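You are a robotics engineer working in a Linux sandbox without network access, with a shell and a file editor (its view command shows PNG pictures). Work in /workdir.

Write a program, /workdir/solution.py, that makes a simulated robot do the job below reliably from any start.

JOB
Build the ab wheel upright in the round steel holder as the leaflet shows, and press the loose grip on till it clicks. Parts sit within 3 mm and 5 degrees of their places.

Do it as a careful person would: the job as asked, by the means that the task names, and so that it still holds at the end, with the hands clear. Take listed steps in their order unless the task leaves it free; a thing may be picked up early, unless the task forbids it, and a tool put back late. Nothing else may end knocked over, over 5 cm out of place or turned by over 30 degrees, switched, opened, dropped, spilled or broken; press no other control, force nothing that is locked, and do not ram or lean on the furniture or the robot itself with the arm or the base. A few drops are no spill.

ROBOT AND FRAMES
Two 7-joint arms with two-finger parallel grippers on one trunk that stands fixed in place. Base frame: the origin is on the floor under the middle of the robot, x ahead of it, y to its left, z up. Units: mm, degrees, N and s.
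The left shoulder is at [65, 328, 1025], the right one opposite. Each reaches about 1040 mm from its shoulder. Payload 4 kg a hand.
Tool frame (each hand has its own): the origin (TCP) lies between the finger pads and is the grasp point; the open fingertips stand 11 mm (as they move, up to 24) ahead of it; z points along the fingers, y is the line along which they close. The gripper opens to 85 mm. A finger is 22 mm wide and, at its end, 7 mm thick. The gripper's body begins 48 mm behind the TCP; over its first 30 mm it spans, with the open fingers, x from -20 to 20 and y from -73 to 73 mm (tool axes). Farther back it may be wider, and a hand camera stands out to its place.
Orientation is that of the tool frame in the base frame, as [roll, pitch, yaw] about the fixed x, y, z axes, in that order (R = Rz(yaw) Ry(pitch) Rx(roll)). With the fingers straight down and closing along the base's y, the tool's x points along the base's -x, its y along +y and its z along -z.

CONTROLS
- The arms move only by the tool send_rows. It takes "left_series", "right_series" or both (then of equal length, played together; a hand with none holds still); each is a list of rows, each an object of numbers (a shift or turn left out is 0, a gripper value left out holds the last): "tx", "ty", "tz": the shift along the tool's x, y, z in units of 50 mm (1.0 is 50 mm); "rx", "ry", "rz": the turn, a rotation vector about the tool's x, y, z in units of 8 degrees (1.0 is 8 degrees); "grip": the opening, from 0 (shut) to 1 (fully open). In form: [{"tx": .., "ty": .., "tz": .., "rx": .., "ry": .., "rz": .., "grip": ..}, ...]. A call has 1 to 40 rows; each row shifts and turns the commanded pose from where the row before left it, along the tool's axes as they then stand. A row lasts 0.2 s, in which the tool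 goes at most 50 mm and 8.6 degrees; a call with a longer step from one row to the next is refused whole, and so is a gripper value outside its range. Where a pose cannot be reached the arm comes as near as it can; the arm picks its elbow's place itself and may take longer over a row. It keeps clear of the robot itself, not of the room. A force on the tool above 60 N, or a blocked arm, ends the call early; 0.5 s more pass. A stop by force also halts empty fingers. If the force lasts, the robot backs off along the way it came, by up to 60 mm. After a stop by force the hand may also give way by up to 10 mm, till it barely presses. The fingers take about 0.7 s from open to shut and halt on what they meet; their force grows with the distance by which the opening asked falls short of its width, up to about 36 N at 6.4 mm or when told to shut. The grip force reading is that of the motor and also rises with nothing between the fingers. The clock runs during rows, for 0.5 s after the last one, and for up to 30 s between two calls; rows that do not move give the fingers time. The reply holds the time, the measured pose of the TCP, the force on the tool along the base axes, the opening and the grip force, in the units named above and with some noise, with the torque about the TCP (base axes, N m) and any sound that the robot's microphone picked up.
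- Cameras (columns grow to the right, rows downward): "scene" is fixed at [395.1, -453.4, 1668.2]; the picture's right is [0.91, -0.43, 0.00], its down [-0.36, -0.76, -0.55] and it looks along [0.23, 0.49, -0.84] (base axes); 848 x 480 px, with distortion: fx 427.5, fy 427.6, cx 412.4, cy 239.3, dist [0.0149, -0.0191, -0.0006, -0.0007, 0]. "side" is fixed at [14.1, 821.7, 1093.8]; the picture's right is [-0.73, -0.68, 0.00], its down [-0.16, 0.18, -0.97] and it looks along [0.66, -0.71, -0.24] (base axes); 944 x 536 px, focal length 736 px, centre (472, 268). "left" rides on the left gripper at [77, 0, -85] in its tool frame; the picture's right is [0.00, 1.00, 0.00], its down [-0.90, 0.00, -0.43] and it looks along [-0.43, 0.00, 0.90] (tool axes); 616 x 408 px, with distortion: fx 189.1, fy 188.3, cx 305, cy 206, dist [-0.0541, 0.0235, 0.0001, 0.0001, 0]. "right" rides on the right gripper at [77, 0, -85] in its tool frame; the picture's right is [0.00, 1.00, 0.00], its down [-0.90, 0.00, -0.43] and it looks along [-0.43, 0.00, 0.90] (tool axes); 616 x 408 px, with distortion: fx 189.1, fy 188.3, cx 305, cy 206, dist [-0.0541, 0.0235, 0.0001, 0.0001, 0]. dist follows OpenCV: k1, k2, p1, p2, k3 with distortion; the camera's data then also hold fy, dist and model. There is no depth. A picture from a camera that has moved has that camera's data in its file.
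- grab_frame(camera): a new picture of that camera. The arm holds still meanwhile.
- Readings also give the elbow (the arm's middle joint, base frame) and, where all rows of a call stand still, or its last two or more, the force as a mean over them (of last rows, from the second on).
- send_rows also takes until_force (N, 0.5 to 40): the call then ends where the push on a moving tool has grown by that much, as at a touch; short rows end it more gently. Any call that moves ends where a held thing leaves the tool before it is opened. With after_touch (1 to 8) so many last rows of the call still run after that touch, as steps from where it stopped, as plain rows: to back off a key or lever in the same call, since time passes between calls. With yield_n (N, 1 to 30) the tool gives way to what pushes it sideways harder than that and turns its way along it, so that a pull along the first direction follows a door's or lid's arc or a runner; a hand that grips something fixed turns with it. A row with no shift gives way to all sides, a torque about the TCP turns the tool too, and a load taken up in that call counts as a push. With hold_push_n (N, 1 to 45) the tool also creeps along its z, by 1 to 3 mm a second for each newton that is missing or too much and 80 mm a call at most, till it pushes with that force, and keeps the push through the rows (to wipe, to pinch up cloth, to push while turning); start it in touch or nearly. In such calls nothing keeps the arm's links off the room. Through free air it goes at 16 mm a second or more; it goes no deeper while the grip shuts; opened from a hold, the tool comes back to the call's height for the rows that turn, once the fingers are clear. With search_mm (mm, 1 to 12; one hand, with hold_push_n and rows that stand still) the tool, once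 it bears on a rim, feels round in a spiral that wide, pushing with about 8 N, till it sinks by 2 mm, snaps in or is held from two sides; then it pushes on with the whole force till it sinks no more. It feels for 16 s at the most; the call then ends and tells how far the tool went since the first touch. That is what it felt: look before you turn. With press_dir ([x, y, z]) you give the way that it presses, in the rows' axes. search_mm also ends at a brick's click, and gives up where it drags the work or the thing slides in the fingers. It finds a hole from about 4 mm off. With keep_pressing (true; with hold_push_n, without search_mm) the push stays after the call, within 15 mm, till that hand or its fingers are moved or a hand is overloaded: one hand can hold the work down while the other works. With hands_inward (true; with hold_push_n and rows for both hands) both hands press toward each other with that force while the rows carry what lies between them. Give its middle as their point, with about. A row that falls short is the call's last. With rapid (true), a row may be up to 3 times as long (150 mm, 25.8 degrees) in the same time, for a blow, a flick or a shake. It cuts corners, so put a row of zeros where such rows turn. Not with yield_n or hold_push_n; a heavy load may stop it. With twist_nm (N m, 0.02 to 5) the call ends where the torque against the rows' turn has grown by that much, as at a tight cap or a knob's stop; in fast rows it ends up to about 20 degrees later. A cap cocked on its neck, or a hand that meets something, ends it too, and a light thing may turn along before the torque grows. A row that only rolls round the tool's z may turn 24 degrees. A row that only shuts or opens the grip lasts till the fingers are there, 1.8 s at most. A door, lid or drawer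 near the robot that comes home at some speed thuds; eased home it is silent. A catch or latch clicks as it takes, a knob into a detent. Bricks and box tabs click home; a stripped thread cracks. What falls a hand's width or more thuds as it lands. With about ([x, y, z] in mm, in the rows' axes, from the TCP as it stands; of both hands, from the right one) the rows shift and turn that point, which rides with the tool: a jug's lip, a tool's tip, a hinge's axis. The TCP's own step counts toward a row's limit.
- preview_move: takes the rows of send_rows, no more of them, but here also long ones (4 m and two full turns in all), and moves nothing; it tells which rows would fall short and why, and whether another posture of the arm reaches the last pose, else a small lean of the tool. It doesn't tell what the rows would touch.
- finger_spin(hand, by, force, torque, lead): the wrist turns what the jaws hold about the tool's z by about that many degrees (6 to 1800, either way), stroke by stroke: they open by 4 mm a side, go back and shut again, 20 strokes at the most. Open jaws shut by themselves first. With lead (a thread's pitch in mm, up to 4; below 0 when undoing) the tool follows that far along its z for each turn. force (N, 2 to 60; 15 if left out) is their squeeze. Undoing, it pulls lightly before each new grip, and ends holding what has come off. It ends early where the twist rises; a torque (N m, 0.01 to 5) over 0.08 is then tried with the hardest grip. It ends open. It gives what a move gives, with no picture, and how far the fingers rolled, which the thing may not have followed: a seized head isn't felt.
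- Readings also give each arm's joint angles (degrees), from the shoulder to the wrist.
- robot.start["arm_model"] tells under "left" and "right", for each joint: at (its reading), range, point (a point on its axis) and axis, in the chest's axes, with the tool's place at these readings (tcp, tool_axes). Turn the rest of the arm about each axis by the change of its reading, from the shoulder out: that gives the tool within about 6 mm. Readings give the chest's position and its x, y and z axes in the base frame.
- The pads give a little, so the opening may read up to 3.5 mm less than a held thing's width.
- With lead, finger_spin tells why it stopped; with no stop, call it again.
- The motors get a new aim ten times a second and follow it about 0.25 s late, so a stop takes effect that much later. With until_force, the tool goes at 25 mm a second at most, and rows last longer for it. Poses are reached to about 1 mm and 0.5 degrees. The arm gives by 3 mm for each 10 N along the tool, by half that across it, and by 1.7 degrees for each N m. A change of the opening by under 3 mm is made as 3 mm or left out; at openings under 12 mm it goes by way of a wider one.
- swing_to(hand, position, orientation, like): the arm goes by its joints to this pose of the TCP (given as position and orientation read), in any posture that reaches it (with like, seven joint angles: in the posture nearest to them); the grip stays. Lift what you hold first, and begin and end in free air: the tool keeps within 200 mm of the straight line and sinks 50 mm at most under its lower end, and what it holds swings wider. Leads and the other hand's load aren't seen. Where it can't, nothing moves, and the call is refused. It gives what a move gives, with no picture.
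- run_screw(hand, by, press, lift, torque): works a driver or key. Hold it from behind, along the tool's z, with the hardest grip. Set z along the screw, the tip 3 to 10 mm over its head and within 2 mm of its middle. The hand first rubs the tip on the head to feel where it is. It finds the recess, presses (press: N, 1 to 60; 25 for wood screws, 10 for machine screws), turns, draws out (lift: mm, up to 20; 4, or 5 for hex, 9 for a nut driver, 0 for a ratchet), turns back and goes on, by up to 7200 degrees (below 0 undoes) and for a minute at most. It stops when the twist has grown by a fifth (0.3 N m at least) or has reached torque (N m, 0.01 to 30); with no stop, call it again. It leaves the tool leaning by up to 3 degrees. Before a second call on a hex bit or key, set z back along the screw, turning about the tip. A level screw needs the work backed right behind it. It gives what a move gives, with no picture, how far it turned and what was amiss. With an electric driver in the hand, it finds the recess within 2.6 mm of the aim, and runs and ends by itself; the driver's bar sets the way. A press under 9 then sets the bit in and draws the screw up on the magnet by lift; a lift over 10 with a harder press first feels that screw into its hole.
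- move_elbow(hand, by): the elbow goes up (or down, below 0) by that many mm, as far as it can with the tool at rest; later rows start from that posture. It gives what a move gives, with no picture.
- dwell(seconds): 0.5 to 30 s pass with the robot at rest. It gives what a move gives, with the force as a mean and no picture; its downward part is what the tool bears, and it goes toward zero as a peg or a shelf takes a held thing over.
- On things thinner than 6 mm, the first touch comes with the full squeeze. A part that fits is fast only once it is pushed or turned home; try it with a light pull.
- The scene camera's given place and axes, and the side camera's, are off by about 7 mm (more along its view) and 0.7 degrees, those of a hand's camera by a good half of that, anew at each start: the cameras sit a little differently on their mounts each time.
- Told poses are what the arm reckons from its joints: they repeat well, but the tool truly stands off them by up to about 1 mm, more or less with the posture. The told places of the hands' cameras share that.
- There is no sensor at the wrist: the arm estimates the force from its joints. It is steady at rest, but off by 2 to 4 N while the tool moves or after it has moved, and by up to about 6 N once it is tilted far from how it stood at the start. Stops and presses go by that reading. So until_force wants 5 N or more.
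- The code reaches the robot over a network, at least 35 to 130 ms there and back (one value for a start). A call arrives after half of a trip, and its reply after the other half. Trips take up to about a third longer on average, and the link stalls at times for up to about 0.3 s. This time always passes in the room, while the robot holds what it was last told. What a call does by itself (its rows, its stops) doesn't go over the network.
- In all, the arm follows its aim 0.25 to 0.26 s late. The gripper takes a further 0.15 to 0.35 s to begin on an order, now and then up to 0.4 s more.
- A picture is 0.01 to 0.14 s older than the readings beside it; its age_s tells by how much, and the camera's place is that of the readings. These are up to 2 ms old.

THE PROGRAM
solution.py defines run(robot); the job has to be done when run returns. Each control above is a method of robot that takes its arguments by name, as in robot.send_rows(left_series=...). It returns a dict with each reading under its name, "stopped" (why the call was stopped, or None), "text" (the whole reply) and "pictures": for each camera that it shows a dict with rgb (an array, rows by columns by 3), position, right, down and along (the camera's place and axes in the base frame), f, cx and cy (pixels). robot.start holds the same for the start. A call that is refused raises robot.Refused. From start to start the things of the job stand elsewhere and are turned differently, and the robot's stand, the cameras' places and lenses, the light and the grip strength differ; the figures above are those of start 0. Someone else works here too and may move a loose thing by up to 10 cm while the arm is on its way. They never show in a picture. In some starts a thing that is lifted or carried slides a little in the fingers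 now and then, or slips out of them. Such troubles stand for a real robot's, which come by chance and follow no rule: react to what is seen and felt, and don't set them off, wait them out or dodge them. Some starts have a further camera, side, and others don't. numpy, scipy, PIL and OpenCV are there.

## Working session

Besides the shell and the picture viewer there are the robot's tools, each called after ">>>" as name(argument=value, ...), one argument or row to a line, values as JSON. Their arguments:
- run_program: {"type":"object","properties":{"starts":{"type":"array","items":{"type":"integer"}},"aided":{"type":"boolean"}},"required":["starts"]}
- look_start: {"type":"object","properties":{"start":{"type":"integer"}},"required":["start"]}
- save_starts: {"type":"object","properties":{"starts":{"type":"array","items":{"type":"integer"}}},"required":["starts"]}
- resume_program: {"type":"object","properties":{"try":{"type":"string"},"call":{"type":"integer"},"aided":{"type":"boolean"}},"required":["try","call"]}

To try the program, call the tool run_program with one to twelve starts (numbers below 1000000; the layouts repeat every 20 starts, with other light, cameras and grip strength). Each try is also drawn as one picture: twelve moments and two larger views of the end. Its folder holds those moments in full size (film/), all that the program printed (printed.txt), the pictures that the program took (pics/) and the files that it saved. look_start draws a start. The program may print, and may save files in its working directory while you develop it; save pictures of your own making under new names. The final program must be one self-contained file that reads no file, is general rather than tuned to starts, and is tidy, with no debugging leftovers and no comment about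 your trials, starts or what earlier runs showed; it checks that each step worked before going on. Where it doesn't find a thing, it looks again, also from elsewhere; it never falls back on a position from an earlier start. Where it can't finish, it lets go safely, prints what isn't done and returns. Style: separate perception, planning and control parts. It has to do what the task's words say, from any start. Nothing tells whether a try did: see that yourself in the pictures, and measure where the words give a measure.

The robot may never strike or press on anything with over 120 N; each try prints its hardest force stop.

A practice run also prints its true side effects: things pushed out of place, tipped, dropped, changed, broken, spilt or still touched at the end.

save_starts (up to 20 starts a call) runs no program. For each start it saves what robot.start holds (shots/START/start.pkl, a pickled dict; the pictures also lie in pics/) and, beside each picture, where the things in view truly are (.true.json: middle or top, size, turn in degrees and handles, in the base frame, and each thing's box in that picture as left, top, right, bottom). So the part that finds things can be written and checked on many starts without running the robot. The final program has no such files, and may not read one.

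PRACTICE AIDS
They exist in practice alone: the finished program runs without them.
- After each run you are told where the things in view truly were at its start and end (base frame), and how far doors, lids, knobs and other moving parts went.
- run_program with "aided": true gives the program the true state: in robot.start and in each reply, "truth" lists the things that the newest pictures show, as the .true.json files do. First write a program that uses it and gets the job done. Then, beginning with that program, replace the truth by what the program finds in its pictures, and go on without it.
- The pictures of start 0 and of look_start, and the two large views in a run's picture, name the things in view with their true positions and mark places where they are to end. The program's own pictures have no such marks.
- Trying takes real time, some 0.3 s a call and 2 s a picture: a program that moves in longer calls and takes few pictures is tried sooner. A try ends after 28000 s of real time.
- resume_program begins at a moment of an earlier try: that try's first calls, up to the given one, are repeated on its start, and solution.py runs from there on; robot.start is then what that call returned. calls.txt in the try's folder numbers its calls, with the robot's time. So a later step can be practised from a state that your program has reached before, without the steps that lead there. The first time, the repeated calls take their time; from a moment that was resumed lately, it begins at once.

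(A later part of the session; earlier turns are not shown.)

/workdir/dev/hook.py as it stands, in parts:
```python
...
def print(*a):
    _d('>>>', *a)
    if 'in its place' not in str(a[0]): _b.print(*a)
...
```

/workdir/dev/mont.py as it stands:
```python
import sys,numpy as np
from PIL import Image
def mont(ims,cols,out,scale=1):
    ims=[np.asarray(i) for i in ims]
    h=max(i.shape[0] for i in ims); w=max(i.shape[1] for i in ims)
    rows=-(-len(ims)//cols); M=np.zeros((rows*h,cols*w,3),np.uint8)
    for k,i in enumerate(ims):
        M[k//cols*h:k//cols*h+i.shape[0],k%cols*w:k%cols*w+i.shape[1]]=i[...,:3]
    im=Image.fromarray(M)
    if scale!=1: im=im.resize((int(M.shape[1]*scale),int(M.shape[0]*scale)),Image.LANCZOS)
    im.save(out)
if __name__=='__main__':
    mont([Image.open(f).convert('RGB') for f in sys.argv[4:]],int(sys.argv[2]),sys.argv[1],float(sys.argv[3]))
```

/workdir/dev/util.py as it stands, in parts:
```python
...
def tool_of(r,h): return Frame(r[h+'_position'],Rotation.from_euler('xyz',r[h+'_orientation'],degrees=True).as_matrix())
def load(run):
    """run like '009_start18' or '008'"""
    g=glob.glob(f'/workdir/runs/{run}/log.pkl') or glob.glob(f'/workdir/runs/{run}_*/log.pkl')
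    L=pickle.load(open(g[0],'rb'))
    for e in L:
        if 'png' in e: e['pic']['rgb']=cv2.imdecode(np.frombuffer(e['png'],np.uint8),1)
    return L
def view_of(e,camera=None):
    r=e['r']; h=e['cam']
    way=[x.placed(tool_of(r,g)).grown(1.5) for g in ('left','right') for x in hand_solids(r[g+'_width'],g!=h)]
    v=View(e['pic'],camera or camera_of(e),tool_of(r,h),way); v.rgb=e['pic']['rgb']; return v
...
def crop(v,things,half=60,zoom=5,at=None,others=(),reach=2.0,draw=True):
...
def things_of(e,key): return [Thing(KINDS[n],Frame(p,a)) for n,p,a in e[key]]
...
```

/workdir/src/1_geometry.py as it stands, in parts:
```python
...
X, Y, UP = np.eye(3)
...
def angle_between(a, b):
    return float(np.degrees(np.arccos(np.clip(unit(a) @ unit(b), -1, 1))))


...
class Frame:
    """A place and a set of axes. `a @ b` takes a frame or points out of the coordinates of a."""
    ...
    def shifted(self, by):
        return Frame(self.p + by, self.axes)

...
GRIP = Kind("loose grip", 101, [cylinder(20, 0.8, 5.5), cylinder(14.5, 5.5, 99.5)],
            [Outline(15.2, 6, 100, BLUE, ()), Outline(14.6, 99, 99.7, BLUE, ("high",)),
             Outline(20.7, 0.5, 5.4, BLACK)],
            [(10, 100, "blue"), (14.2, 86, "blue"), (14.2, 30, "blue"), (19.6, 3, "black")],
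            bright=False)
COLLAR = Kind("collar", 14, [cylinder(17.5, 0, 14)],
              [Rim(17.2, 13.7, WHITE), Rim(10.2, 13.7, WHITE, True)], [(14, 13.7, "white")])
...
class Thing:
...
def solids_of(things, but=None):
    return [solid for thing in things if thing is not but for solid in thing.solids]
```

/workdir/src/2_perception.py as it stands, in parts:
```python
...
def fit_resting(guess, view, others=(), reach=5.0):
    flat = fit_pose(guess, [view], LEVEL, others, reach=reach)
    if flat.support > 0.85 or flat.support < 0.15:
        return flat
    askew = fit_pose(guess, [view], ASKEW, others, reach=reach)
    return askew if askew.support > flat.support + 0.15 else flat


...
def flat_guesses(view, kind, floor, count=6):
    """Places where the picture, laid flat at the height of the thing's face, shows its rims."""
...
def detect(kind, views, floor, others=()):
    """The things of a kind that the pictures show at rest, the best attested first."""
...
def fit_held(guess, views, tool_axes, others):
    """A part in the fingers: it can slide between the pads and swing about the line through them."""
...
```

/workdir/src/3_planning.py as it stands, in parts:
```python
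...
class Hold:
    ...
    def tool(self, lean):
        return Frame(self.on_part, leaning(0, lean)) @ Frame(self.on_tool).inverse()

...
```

```bash
cd /workdir; f() { grep -v -E "^\s+fit \((0.7|10)|holder \[|axle \[.*tilt=0$|^        (collar|wheel|spacer) \[.*tilt=0.0 err" runs/015_start$1/debug.txt | cut -c1-210; }; echo == 79; f 79 | awk '/axle: in its/{p=1} p{print}' | head -22;  echo == 80; f 80 | grep -E "PLAN|INJECT|held (axle|loose)|>>>|take r|resight r.*grip"; echo == 70;  f 70 | grep -E "PLAN|INJECT|heard=t"
```

```text
== 79
>>> axle: in its place
>>> collar: it is no longer where it was
  [133 #29] free_hand r tcp=[ 502.5 -345.1  955.7] hd=90 w=60.5 F=[-0.7, -1.0, 0.6]
  [142 #31] survey r 2 views
        wheel [477.9 288.2 776.4] tilt=0.0 sup=1.00 err=[-0.1 -0.8 -0.6] tilt=0
        wheel [ 475.6 -174.4  776.6] tilt=0.1 sup=1.00 err=[-0.4 -0.4 -0.4] tilt=0
        loose grip [ 427.5 -309.5  814.1] tilt=0.5 sup=0.71 err=[-0.5 -0.5  0.1] tilt=0
        spacer [438.7 422.3 770.2] tilt=0.0 sup=1.00 err=[-0.3 -1.7 -0.8] tilt=0
        collar [ 507.9 -312.9  770.4] tilt=0.0 sup=1.00 err=[-0.1  0.1 -0.6] tilt=0
        collar [519.3 423.9 770.6] tilt=0.0 sup=1.00 err=[ 0.3 -0.1 -0.4] tilt=0
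  [159 #36] resight r moved=1.5 collar [ 508.1 -314.3  771.1] tilt=0.0 sup=1.00 err=[ 0.1 -1.3  0.1] tilt=0
        fit (4, 4, 1) collar [ 508.1 -314.6  770.7] tilt=0.1 sup=0.97 err=[ 0.1 -1.6 -0.3] tilt=0 shift [ 0.  -0.3 -0.4] 
  [170 #37] take r tcp=[ 504.5 -324.1  789.5] hd=70 w=36.0 F=[-1.9, -0.5, 0.4] foot=[ 508.1 -314.3  764.1]
  [171 #37] lift r tcp=[ 504.3 -324.3  814.8] hd=70 w=36.0 F=[-2.0, -1.4, -1.3] foot=[ 507.9 -314.5  789.4]
>>> INJECT carry collar row 17/22
      t=178.0 right [572.9, 35.2, 1082.1] F=[-1.5, -2.0, 1.6] w=0.0 stop=None heard=thud
>>> collar: it slipped out of the fingers
  [182 #37] free_hand r tcp=[ 563.7   14.  1140.8] hd=65 w=19.9 F=[-1.6, -1.6, 0.7]
  [187 #39] check_seat r False
  [194 #41] survey r 2 views
        wheel [478.2 287.8 776.4] tilt=0.0 sup=1.00 err=[ 0.2 -1.2 -0.6] tilt=0
        wheel [ 475.5 -174.6  776.5] tilt=0.1 sup=1.00 err=[-0.5 -0.6 -0.5] tilt=0
== 80
>>> PLAN {1: 'carry', 2: None, 3: None, 4: None, 5: 'over', 6: None, 7: 'carry'}
>>> INJECT carry axle row 17/21
        held axle [583.7 102.9 981.7] tilt=18.6 sup=0.13 err=[  6.7 -15.1  37.7] tilt=2 shift [-0.5  0.4 -1.7] turn=18.5
>>> axle: it doesn't sit in the fingers as it should
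        held axle [584.5 100.8 984.5] tilt=1.3 sup=0.98 err=[ 0.5 -1.2 -0.5] tilt=1 shift [ 0.6 -0.9  0.5] turn=1.2
        held axle [584.  102.6 949.8] tilt=0.9 sup=0.97 err=[ 1.   0.6 -1.2] tilt=1 shift [ 0.   1.5 -0.4] turn=1.0
>>> axle: in its place
>>> collar: in its place
>>> wheel: in its place
>>> spacer: in its place
  [340 #60] take r tcp=[ 533.4 -161.2  797.5] hd=91 w=9.9 F=[0.3, 1.0, -0.7] foot=[ 532.9 -116.2  762.8]
>>> INJECT over wheel row 0/10
>>> wheel: it slipped out of the fingers
>>> wheel: in its place
  [381 #68] take r tcp=[ 569.9 -263.2  790.9] hd=80 w=35.6 F=[1.6, -0.6, -0.4] foot=[ 571.7 -253.4  763.7]
>>> collar: in its place
  [412 #75] resight r moved=0.6 loose grip [ 491.5 -254.1  814.1] tilt=0.4 sup=0.99 err=[ 0.5 -1.1  0.1] tilt=0
  [422 #76] take r tcp=[ 488.3 -262.7  829.2] hd=70 w=30.8 F=[1.3, -0.1, -1.4] foot=[ 491.5 -253.7  763.6]
>>> INJECT carry loose grip row 13/22
>>> loose grip: it slipped out of the fingers
  [459 #83] resight r moved=1.0 loose grip [538.4 -65.1 814.1] tilt=0.4 sup=1.00 err=[ 0.4 -1.1  0.1] tilt=0
  [468 #84] take r tcp=[535.1 -74.3 828.8] hd=70 w=20.0 F=[0.7, 0.4, 1.1] foot=[538.4 -64.8 763.6]
        held loose grip [ 583.6  103.  1108.7] tilt=2.0 sup=0.33 err=[-0.4 -1.   0.7] tilt=1 shift [-0.5  0.5  1.2] turn=1.9
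>>> loose grip: it doesn't sit in the fingers as it should
  [514 #93] resight r moved=1.1 loose grip [539.9 -63.6 814. ] tilt=0.4 sup=1.00 err=[-0.1 -0.6  0. ] tilt=0
  [523 #94] take r tcp=[536.6 -72.3 829.3] hd=70 w=20.0 F=[1.3, -0.6, -1.9] foot=[539.9 -63.2 763.5]
        held loose grip [ 582.8  104.3 1107.8] tilt=1.0 sup=0.38 err=[-1.2 -0.7 -0.2] tilt=1 shift [-1.1  1.   0.8] turn=1.2
>>> loose grip: it doesn't sit in the fingers as it should
  [570 #103] resight r moved=1.1 loose grip [540.4 -65.9 814. ] tilt=0.5 sup=1.00 err=[ 0.4 -0.9 -0. ] tilt=0
  [580 #104] take r tcp=[536.8 -74.  829.2] hd=71 w=20.0 F=[1.0, -0.7, -1.0] foot=[540.4 -65.5 763.5]
        held loose grip [ 580.7  102.3 1105.2] tilt=2.3 sup=0.49 err=[-1.3 -1.7 -1.8] tilt=0 shift [-1.3  1.  -1.1] turn=2.3
        held loose grip [ 584.1  101.7 1073.1] tilt=2.5 sup=0.87 err=[ 1.1 -0.3 -0.9] tilt=3 shift [ 1.6 -0.2  1.2] turn=2.4
>>> loose grip: in its place
>>> The ab wheel is built.
== 70
>>> PLAN {1: 'carry', 2: None, 3: 'carry', 4: None, 5: None, 6: 'up', 7: 'carry'}
>>> INJECT carry axle row 0/21
>>> INJECT carry wheel row 13/18
      t=235.9 left [406.0, 4.4, 1091.5] F=[0.1, 0.0, -0.5] w=0.0 stop=None heard=thud
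```

```bash
cd /workdir/dev; cat > a9.py <<'E'
from util import *
L=load('015_start76')
for i in range(60,84):
    e=L[i]
    if e['cam']=='right': r=e['r']; print(i,e['tag'],r['right_position'],r['right_orientation'],r['right_joint angles'],r['right_elbow'],[ (n,p.round(0)) for n,p,a in e['loose'] if 'grip' in n])
ims=[]
for run,ids in (('015_start75',(91,92)),('015_start80',(84,85))):
    L=load(run)
    for i in ids:
        e=L[i]; v=view_of(e); h=e['held'][0]
        th=Thing(GRIP,tool_of(e['r'],h[0])@Frame(h[2],h[3]))
        ims.append(crop(v,[th],half=75,zoom=3))
cv2.imwrite('/workdir/v/a6.png',np.hstack(ims)[...,::-1])
E
python3 a9.py; grep preview ../runs/015_start76/debug.txt | cut -c1-200 | sed -n 1,200p | awk 'NR<=22' | cut -c40-200
```

```text
60 sight_stack:5 [426.3, -109.1, 1066.8] [179.9, -45.1, 69.9] [-62.0, 37.5, -99.9, 116.3, 15.2, 33.5, 32.5] [167.1, -558.0, 1362.0] [('loose grip', array([ 381., -359.,  764.]))]
62 resight:5 [452.9, -264.1, 900.1] [-179.9, -30.1, 119.7] [-47.7, 66.3, -84.5, 94.9, 36.7, 76.6, 80.6] [308.8, -620.0, 1200.0] [('loose grip', array([ 381., -359.,  764.]))]
63 take:5 [427.3, -269.2, 797.4] [-179.9, -29.9, 86.1] [-56.6, 63.5, -69.0, 119.9, 48.8, 37.0, 49.7] [258.0, -647.9, 1218.2] [('loose grip', array([ 382., -337.,  785.]))]
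64 sight_load:5 [437.9, -44.9, 1090.5] [-179.9, -29.7, 55.8] [-33.8, 17.0, -78.2, 100.2, 11.6, 47.5, 10.6] [151.0, -403.9, 1428.9] [('loose grip', array([ 382., -337.,  785.]))]
66 sight_load:5 [437.8, -45.3, 1055.4] [-180.0, -32.7, 55.8] [-35.0, 17.9, -77.5, 108.2, 12.3, 36.5, 11.1] [155.1, -409.2, 1427.1] [('loose grip', array([ 382., -337.,  785.]))]
68 sight_stack:6 [426.1, -110.8, 1065.0] [180.0, -45.0, 69.8] [-61.7, 38.8, -100.5, 116.4, 17.9, 34.0, 30.2] [170.9, -564.0, 1357.0] [('loose grip', array([ 382., -337.,  785.]))]
70 resight:6 [454.3, -373.1, 894.2] [-179.8, -50.2, 59.6] [-87.3, 71.3, -83.1, 118.7, 35.0, 37.2, 56.3] [67.0, -726.8, 1165.1] [('loose grip', array([ 382., -337.,  785.]))]
71 take:6 [455.4, -372.9, 790.3] [-179.8, -50.2, 59.7] [-84.1, 80.2, -69.7, 119.5, 45.7, 28.1, 59.2] [92.9, -742.0, 1102.0] [('loose grip', array([ 382., -337.,  785.]))]
72 sight_load:6 [459.7, -17.6, 1082.0] [-179.8, -50.4, 69.6] [-43.1, 34.6, -88.0, 111.2, 13.0, 23.6, 29.5] [223.1, -498.1, 1375.1] [('loose grip', array([ 382., -337.,  785.]))]
74 sight_load:6 [459.0, -17.7, 1047.9] [-179.7, -51.0, 69.5] [-40.6, 36.5, -83.6, 115.7, 14.8, 16.9, 30.2] [239.1, -498.0, 1367.0] [('loose grip', array([ 382., -337.,  785.]))]
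76 sight_stack:7 [426.2, -110.1, 1065.8] [179.6, -45.1, 70.2] [-62.4, 37.1, -99.5, 116.5, 14.2, 33.2, 33.9] [163.9, -555.8, 1364.0] [('loose grip', array([ 382., -337.,  785.]))]
78 resight:7 [364.2, -389.4, 896.1] [179.8, 22.9, -109.1] [-64.5, 21.9, -39.7, 123.7, -13.1, 43.0, -72.6] [120.0, -471.0, 1416.9] [('loose grip', array([ 382., -337.,  785.]))]
79 resight:7 [380.2, -367.0, 908.1] [178.9, -49.9, 91.9] [1.3, 54.6, 69.3, 111.6, -55.2, 110.9, -173.1] [407.0, -332.0, 1264.1] [('loose grip', array([ 380., -358.,  764.]))]
80 take:7 [380.3, -368.2, 830.3] [179.5, -50.3, 81.3] [-3.8, 63.3, 64.1, 119.0, -65.6, 105.4, -168.5] [437.2, -364.0, 1208.9] [('loose grip', array([ 382., -359.,  764.]))]
82 survey:7 [377.5, -390.7, 908.8] [178.3, -50.4, 83.4] [-4.0, 54.1, 69.9, 114.4, -56.9, 110.5, -173.8] [402.8, -363.0, 1267.2] []
ort: row 4 (row 4: joint 6, 7 at its end (1 is at the shoulder); short by 1.0 mm and 3.0 degrees; another posture of the arm r
ort: row 4, 5 (row 4: joint 6, 7 at its end (1 is at the shoulder); short by 3.0 mm and 14.0 degrees; another posture of the a
ort: row 2, 3, 4, 5 (row 2: joint 6, 7 at its end (1 is at the shoulder); short by 173.0 mm and 0.0 degrees; another posture o
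ort: row 2, 3, 4, 5 (row 2: joint 6, 7 at its end (1 is at the shoulder); short by 223.0 mm and 0.0 degrees; another posture o
ort: row 2, 3, 4, 5 (row 2: joint 6, 7 at its end (1 is at the shoulder); short by 173.0 mm and 0.0 degrees; another posture o
ort: row 2, 3, 4, 5 (row 2: joint 6, 7 at its end (1 is at the shoulder); short by 223.0 mm and 0.0 degrees; another posture o
ort: row 2, 3, 4, 5 (row 2: joint 6, 7 at its end (1 is at the shoulder); short by 173.0 mm and 0.0 degrees; another posture o
ort: row 2, 3, 4, 5 (row 2: joint 6, 7 at its end (1 is at the shoulder); short by 223.0 mm and 0.0 degrees; another posture o
ort: row 2, 3, 4, 5 (row 2: joint 6, 7 at its end (1 is at the shoulder); short by 173.0 mm and 0.0 degrees; another posture o
ort: row 2, 3, 4, 5 (row 2: joint 6, 7 at its end (1 is at the shoulder); short by 223.0 mm and 0.0 degrees; another posture o
ort: row 2, 3, 4, 5 (row 2: joint 6, 7 at its end (1 is at the shoulder); short by 173.0 mm and 0.0 degrees; another posture o
ort: row 2, 3, 4, 5 (row 2: joint 6, 7 at its end (1 is at the shoulder); short by 223.0 mm and 0.0 degrees; another posture o
ort: row 2, 3, 4, 5 (row 2: joint 6, 7 at its end (1 is at the shoulder); short by 173.0 mm and 0.0 degrees; another posture o
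ort: row 2, 3, 4, 5 (row 2: joint 6, 7 at its end (1 is at the shoulder); short by 223.0 mm and 0.0 degrees; another posture o
ort: row 2, 3, 4, 5 (row 2: joint 6, 7 at its end (1 is at the shoulder); short by 173.0 mm and 0.0 degrees; another posture o
ort: row 2, 3, 4, 5 (row 2: joint 6, 7 at its end (1 is at the shoulder); short by 223.0 mm and 0.0 degrees; another posture o
ort: row 2, 3, 4, 5 (row 2: joint 6, 7 at its end (1 is at the shoulder); short by 173.0 mm and 0.0 degrees; another posture o
ort: row 2, 3, 4, 5 (row 2: joint 6, 7 at its end (1 is at the shoulder); short by 223.0 mm and 0.0 degrees; another posture o
ort: row 1 (row 1: joint 6, 7 at its end (1 is at the shoulder); short by 289.0 mm and 0.0 degrees; another posture of the arm
ort: row 2, 3, 4 (row 2: joint 6, 7 at its end (1 is at the shoulder); short by 289.0 mm and 0.0 degrees; another posture of t
ort: row 1 (row 1: joint 6, 7 at its end (1 is at the shoulder); short by 289.0 mm and 0.0 degrees; another posture of the arm
ort: row 2, 3, 4 (row 2: joint 6, 7 at its end (1 is at the shoulder); short by 289.0 mm and 0.0 degrees; another posture of t
```

View /workdir/v/a6.png

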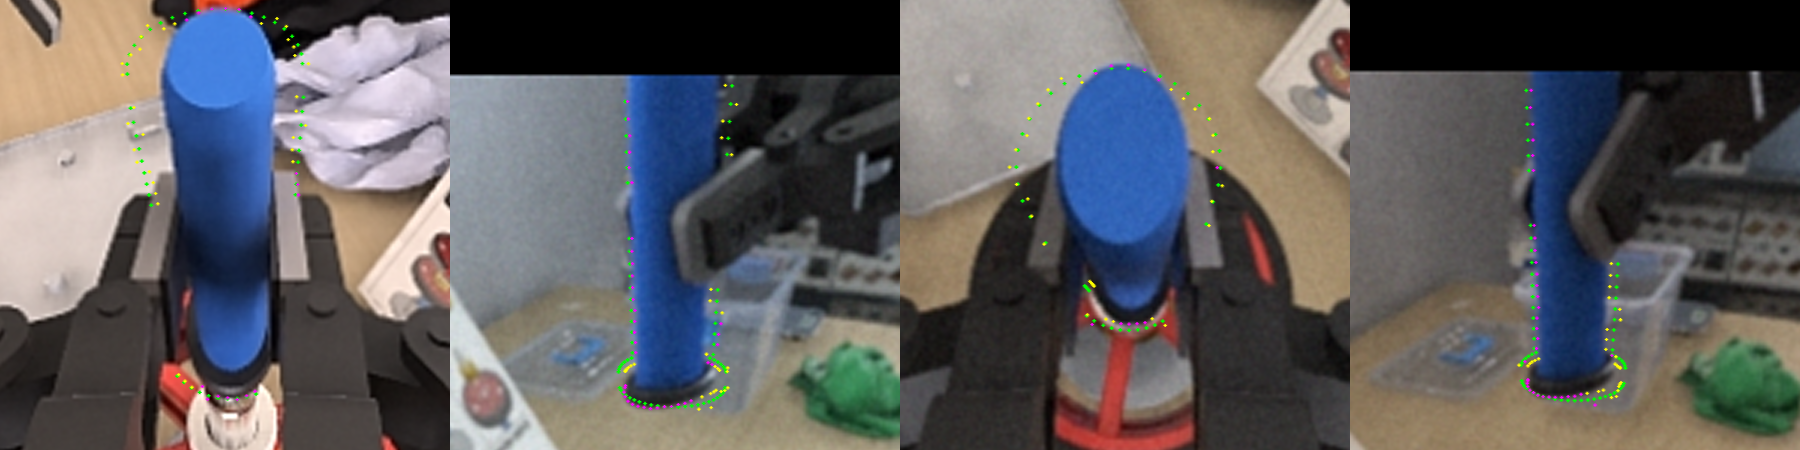

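```bash
cd /workdir/dev; cat > a9.py <<'E'
from util import *
L=load('015_start76')
ims=[]
e=L[62]; v=view_of(e); loose=things_of(e,'loose'); g=[t for t in loose if t.kind is GRIP][0]
others=solids_of(loose+things_of(e,'stack'),g)
a=fit_resting(g,v,others); print(a.support,a.middle,a.frame.z,a.in_view)
d=detect(GRIP,[v],e['table']+4,others); print([(s.support,s.middle,s.frame.z) for s in d])
ims.append(crop(v,[a],half=75,zoom=3,others=others)); ims.append(crop(v,d[:1],half=75,zoom=3,others=others))
e=L[79]; v=view_of(e); a=fit_resting(g,v); print(a.support); ims.append(crop(v,[a],half=75,zoom=3))
ims.append(cv2.resize(L[62]['pic']['rgb'],(680,450)))
cv2.imwrite('/workdir/v/a6.png',np.hstack(ims)[...,::-1])
print('squash')
for run,ids in (('015_start75',(91,92)),('015_start80',(84,85)),('015_start80',(94,95)),('015_start80',(104,105)),('015_start80',(106,107))):
    L=load(run); e=L[ids[0]]; h=e['held'][0]; tool=tool_of(e['r'],h[0]); w=e['r'][h[0]+'_width']
    th=Thing(GRIP,tool@Frame(h[2],h[3])); tr=[t['centre'] for i in ids for t in L[i]['truth'] if 'grip' in t['name']][0]
    for ratio in (1,w/31+0.06,w/31+0.03,w/31,w/31-0.03):
        vs=[view_of(L[i]) for i in ids]; vs[1].frame=vs[1].frame.shifted(-e['dis'])
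        S=np.eye(3)+(ratio-1)*np.outer(tool.axes[:,1],tool.axes[:,1])
        for v in vs: v.frame=Frame(tool.p+np.linalg.solve(S,v.frame.p-tool.p),S@v.frame.axes)
        s=fit_held(th,vs,tool.axes,solids_of(things_of(e,'stack')))
        print(run,w,round(ratio,2),round(s.support,2),s.middle-tr,round(angle_between(s.frame.z,UP),1))
E
python3 a9.py
```

```text
0.0 [ 380.66 -358.88  814.05] [ 0. -0.  1.] False
[(0.7368421052631579, array([ 366.1 , -384.7 ,  780.93]), array([-0.32, -0.94, -0.09]))]
0.9902912621359223
squash
015_start75 19.3 1 0.3 [-1.63 -1.16  1.11] 1.8
015_start75 19.3 0.68 0.85 [ 0.26 -0.96  0.3 ] 1.9
015_start75 19.3 0.65 0.91 [ 0.23 -1.23  0.55] 1.2
015_start75 19.3 0.62 0.95 [ 0.07 -1.56  0.92] 0.6
015_start75 19.3 0.59 0.87 [-0.18 -1.46  1.05] 0.6
015_start80 20.0 1 0.33 [-1.43 -1.01  0.71] 2.0
015_start80 20.0 0.71 0.82 [ 0.04 -0.81 -0.85] 0.7
015_start80 20.0 0.68 0.89 [ 0.21 -0.9  -0.9 ] 0.5
015_start80 20.0 0.65 0.92 [ 0.12 -0.85 -0.51] 0.9
015_start80 20.0 0.62 0.88 [ 0.15 -0.94 -0.16] 1.2
015_start80 20.0 1 0.38 [-1.18 -0.74 -0.21] 1.0
015_start80 20.0 0.71 0.78 [ 0.99 -1.05 -1.2 ] 0.5
015_start80 20.0 0.68 0.85 [ 1.18 -1.19 -1.04] 0.1
015_start80 20.0 0.65 0.87 [ 1.15 -1.2  -0.68] 0.2
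015_start80 20.0 0.62 0.79 [ 1.19 -1.14 -0.55] 0.4
015_start80 20.0 1 0.49 [-1.26 -0.72 -1.76] 2.3
015_start80 20.0 0.71 0.86 [ 0.84 -0.59 -1.54] 0.2
015_start80 20.0 0.68 0.89 [ 0.89 -0.75 -1.25] 0.6
015_start80 20.0 0.65 0.88 [ 0.82 -0.72 -1.04] 0.8
015_start80 20.0 0.62 0.8 [ 0.59 -0.68 -1.16] 0.6
015_start80 28.4 1 0.87 [ 1.06 -0.29 -0.86] 2.5
015_start80 28.4 0.98 0.85 [ 0.92 -0.37 -0.54] 2.2
015_start80 28.4 0.95 0.87 [ 0.84 -0.46  0.03] 2.2
015_start80 28.4 0.92 0.77 [ 0.97 -0.97  0.09] 1.9
015_start80 28.4 0.89 0.73 [ 1.08 -1.45  0.39] 1.8
```

View /workdir/v/a6.png

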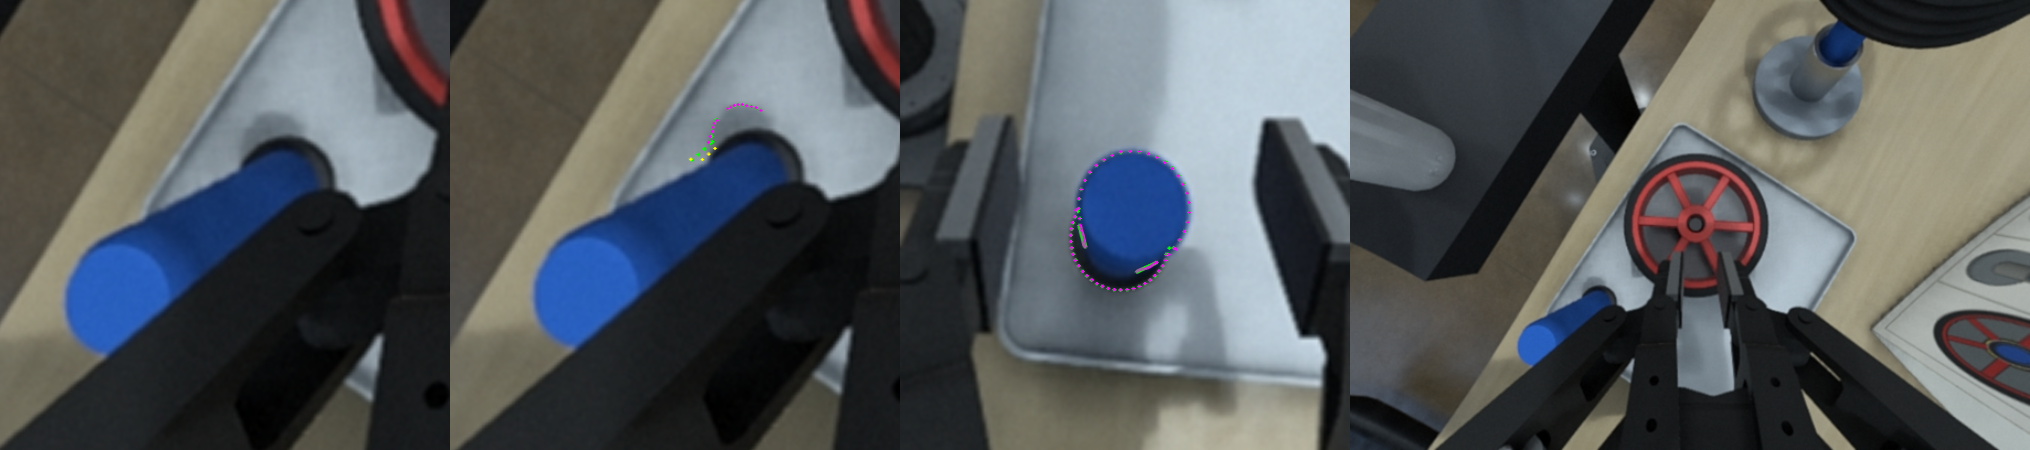

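```bash
cd /workdir; grep -v -E "^        (collar|wheel|spacer|loose grip) \[" runs/015_start79/debug.txt | cut -c1-200 | sed -n 1,44p
```

```text
  [18 #2] survey l 2 views
        holder [522.5  30.1 790.4] tilt=0.2 sup=1.00 err=[-0.5  1.1 -0.6] tilt=0
        axle [601.2 326.4 788.5] tilt=89.9 sup=0.99 err=[-2.8  0.4 -0.5] tilt=90
  [62 #12] survey l 2 views
        holder [523.2  26.1 789.9] tilt=0.2 sup=1.00 err=[ 0.2 -2.9 -1.1] tilt=0
        axle [604.5 325.4 788.3] tilt=90.0 sup=0.98 err=[ 0.5 -0.6 -0.7] tilt=90
  [62 #12] prepare l table=759.4 [ 3.6 -1.  -4.8] [-0.04, -0.27, 0.2] b=0.49 [-0.8  7.3 -6. ] [0.34, -0.25, 0.09] b=0.36
        fit (10, 10, 1.5) holder [529.8  26.4 790.1] tilt=0.2 sup=0.02 err=[-48.2 -18.6  -0.9] tilt=0 shift [6.6 0.4 0.1] 
        fit (10, 10, 1.5) holder [575.5  44.6 789.4] tilt=0.2 sup=1.00 err=[-2.5 -0.4 -1.6] tilt=0 shift [ 4.6  1.4 -0.6] 
        fit (10, 10, 1.5) holder [578.1  45.8 790.3] tilt=0.3 sup=1.00 err=[ 0.1  0.8 -0.7] tilt=0 shift [7.2 2.6 0.4] 
        fit (10, 10, 1.5) holder [579.   45.5 789.4] tilt=0.1 sup=1.00 err=[ 1.   0.5 -1.6] tilt=0 shift [ 0.8 -0.3 -0.5] 
        fit (10, 10, 1.5) holder [578.2  45.7 790.4] tilt=0.3 sup=1.00 err=[ 0.2  0.7 -0.6] tilt=0 shift [ 0.1 -0.1  0.5] 
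        fit (10, 10, 1.5) holder [579.2  45.1 789.4] tilt=0.1 sup=1.00 err=[ 1.2  0.1 -1.6] tilt=0 shift [ 0.9 -0.6 -0.5] 
  [83 #18] sight_stack l 2 holder [578.2  45.7 789.9] tilt=0.2 sup=1.00 err=[ 0.2  0.7 -1.1] tilt=0 dis=[ 0.9 -0.6 -0. ]
  [88 #19] resight l moved=2.5 axle [603.4 327.6 788.1] tilt=90.1 sup=0.98 err=[-0.6  1.6 -0.9] tilt=90
        fit (4, 4, 1) axle [603.3 327.9 789.7] tilt=90.1 sup=0.87 err=[-0.7  1.9  0.7] tilt=90 shift [-0.1  0.3  1.6] 
  [95 #20] take l tcp=[603.2 323.7 798.6] hd=-91 w=18.9 F=[2.9, -1.7, 1.5] foot=[605.9 449.1 788.3]
>>> PLAN {1: None, 2: 'carry', 3: 'lift', 4: None, 5: None, 6: None, 7: 'up'}
  [97 #20] lift l tcp=[602.8 323.7 824.2] hd=-91 w=18.9 F=[1.9, 0.0, -1.4] foot=[605.4 449.1 813.7]
        fit (10, 10, 1.5) holder [578.1  45.7 789.3] tilt=0.1 sup=1.00 err=[ 0.1  0.7 -1.7] tilt=0 shift [-0.1 -0.  -0.6] 
        held axle [577.2  47.8 982.5] tilt=0.2 sup=0.95 err=[ 0.2  1.8 -0.5] tilt=0 shift [-1.4  1.5  0.8] turn=0.2
  [102 #22] sight_load l foot-axis=[-1.5  1.8 40. ]
        fit (10, 10, 1.5) holder [578.2  45.7 789.4] tilt=0.1 sup=1.00 err=[ 0.2  0.7 -1.6] tilt=0 shift [ 0.  -0.  -0.6] 
        held axle [578.6  45.9 947. ] tilt=0.4 sup=0.98 err=[ 1.6  1.9 -1. ] tilt=0 shift [ 0.2  0.1 -0.7] turn=0.2
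  [103 #24] sight_load l foot-axis=[-0.2 -0.4  4.6]
  [105 #24] bring_over_axis l tcp=[574.7  52.8 951.8] hd=-64 w=18.9 F=[-0.8, 4.0, -2.9] foot=[578.1  45.4 826.5]
  [108 #24] thread l tcp=[573.9  53.1 931.7] hd=-64 w=18.9 F=[-0.6, 4.3, -1.7] foot=[577.2  45.7 806.4]
  [111 #24] lower l tcp=[575.2  53.2 897.6] hd=-64 w=18.9 F=[-1.7, 6.0, 5.3] foot=[578.7  45.7 772.3]
        fit (10, 10, 1.5) holder [578.6  44.5 789.6] tilt=0.2 sup=1.00 err=[ 0.6 -0.5 -1.4] tilt=0 shift [ 0.4 -1.2 -0.3] 
        fit (10, 10, 1.5) holder [579.1  45.8 789.3] tilt=0.1 sup=1.00 err=[ 1.1  0.8 -1.7] tilt=0 shift [ 0.5  1.2 -0.6] 
  [120 #26] sight_stack l 2 holder [578.6  44.5 789.9] tilt=0.2 sup=1.00 err=[ 0.6 -0.5 -1.1] tilt=0 dis=[ 0.5  1.2 -0. ]
        fit (0.7, 0.7, 1) axle [578.8  44.  893.7] tilt=0.1 sup=0.83 err=[ 0.8 -0.  -1.3] tilt=0 shift [ 0.3 -0.6 -1.1] 
  [120 #26] check_seat l True
>>> axle: in its place
        fit (10, 10, 1.5) holder [578.4  44.6 789.8] tilt=0.2 sup=1.00 err=[ 0.4 -0.4 -1.2] tilt=0 shift [-0.2  0.1 -0.1] 
        fit (10, 10, 1.5) holder [579.5  43.8 788.9] tilt=0.3 sup=0.99 err=[ 1.5 -1.2 -2.1] tilt=0 shift [ 1.1 -0.9 -1. ] 
  [124 #28] sight_stack r 2 holder [578.4  44.6 789.9] tilt=0.2 sup=1.00 err=[ 0.4 -0.4 -1.1] tilt=0 dis=[ 1.1 -0.9 -0. ]
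>>> collar: it is no longer where it was
  [133 #29] free_hand r tcp=[ 502.5 -345.1  955.7] hd=90 w=60.5 F=[-0.7, -1.0, 0.6]
        fit (10, 10, 1.5) holder [579.4  41.4 789.2] tilt=0.3 sup=1.00 err=[ 1.4 -3.6 -1.8] tilt=0 shift [ 1.  -3.3 -0.7] 
  [142 #31] survey r 2 views
        holder [579.4  41.4 789.9] tilt=0.2 sup=1.00 err=[ 1.4 -3.6 -1.1] tilt=0
        axle [579.3  41.4 894.9] tilt=0.0 err=[ 1.3 -2.6 -0.1] tilt=0
        fit (10, 10, 1.5) holder [578.3  44.3 789.7] tilt=0.2 sup=0.99 err=[ 0.3 -0.7 -1.3] tilt=0 shift [-1.1  3.  -0.3] 
```

```bash
cd /workdir; sed -n 1,19p runs/015_start79/debug.txt | cut -c1-200; cd dev; cat > a9.py <<'E'
from util import *
L=load('015_start79')
vs=[view_of(L[i]) for i in (10,11)]
e=L[12]; things=things_of(e,'loose')+things_of(e,'stack')
others=solids_of([t for t in things if t.kind is not COLLAR])
ims=[]
for s in detect(COLLAR,vs,e['table']+4,others): print(s.middle,s.support)
for t in things:
    if t.kind is COLLAR:
        print(t.middle)
        for v in vs: 
            s=fit_resting(t,v,others); print('  ',s.support,s.in_view)
        ims.append(crop(vs[1],[t],half=45,zoom=5,others=others))
t=Thing(COLLAR,Frame((519,424,763.4))); s=fit_resting(t,vs[0],others); print(s.support,s.middle); ims.append(crop(vs[0],[s],half=45,zoom=5,others=others))
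print([f.p for f in flat_guesses(vs[0],COLLAR,e['table']+4)])
ims.append(cv2.resize(L[10]['pic']['rgb'],(680,450)))
cv2.imwrite('/workdir/v/a6.png',np.hstack(ims)[...,::-1])
E
python3 a9.py
```

```text
  [18 #2] survey l 2 views
        holder [522.5  30.1 790.4] tilt=0.2 sup=1.00 err=[-0.5  1.1 -0.6] tilt=0
        wheel [476.7 289.7 776.5] tilt=0.0 sup=1.00 err=[-1.3  0.7 -0.5] tilt=0
        wheel [ 479.5 -178.9  776.2] tilt=0.1 sup=0.98 err=[ 3.5 -4.9 -0.8] tilt=0
        axle [601.2 326.4 788.5] tilt=89.9 sup=0.99 err=[-2.8  0.4 -0.5] tilt=90
        loose grip [ 429.2 -310.2  814.4] tilt=0.0 sup=1.00 err=[ 1.2 -1.2  0.4] tilt=0
        spacer [437.2 421.4 770.9] tilt=0.0 sup=0.93 err=[-1.8 -2.6 -0.1] tilt=0
        collar [ 511.5 -315.2  770.9] tilt=0.0 sup=1.00 err=[ 3.5 -2.2 -0.1] tilt=0
        collar [516.6 423.7 771. ] tilt=0.0 sup=1.00 err=[-2.4 -0.3  0. ] tilt=0
  [62 #12] survey l 2 views
        holder [523.2  26.1 789.9] tilt=0.2 sup=1.00 err=[ 0.2 -2.9 -1.1] tilt=0
        wheel [478.2 288.1 776.4] tilt=0.0 sup=1.00 err=[ 0.2 -0.9 -0.6] tilt=0
        wheel [ 475.4 -174.8  776.5] tilt=0.1 sup=1.00 err=[-0.6 -0.8 -0.5] tilt=0
        axle [604.5 325.4 788.3] tilt=90.0 sup=0.98 err=[ 0.5 -0.6 -0.7] tilt=90
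        loose grip [ 427.8 -315.3  813.9] tilt=0.0 sup=1.00 err=[-0.2 -6.3 -0.1] tilt=0
        spacer [438.7 421.5 770.3] tilt=0.0 sup=0.92 err=[-0.3 -2.5 -0.7] tilt=0
        collar [ 507.7 -313.2  770.5] tilt=0.0 sup=1.00 err=[-0.3 -0.2 -0.5] tilt=0
        collar [ 503.2 -311.6  795.9] tilt=0.0 sup=1.00 err=[-4.8  1.4 24.9] tilt=0
  [62 #12] prepare l table=759.4 [ 3.6 -1.  -4.8] [-0.04, -0.27, 0.2] b=0.49 [-0.8  7.3 -6. ] [0.34, -0.25, 0.09] b=0.36
[ 507.69 -313.19  770.48] 1.0
[ 507.69 -313.19  770.48]
   0.647887323943662 True
   1.0 True
[ 503.17 -311.64  795.92]
   0.19718309859154928 True
   1.0 True
0.6056338028169014 [519.   423.7  770.37]
[array([479.39, 287.73, 763.38]), array([519.39, 423.73, 763.38]), array([ 477.39, -190.27,  763.38]), array([885.39, 459.73, 763.38]), array([899.39, -76.27, 763.38]), array([493.39, 339.73, 763.38])]
```

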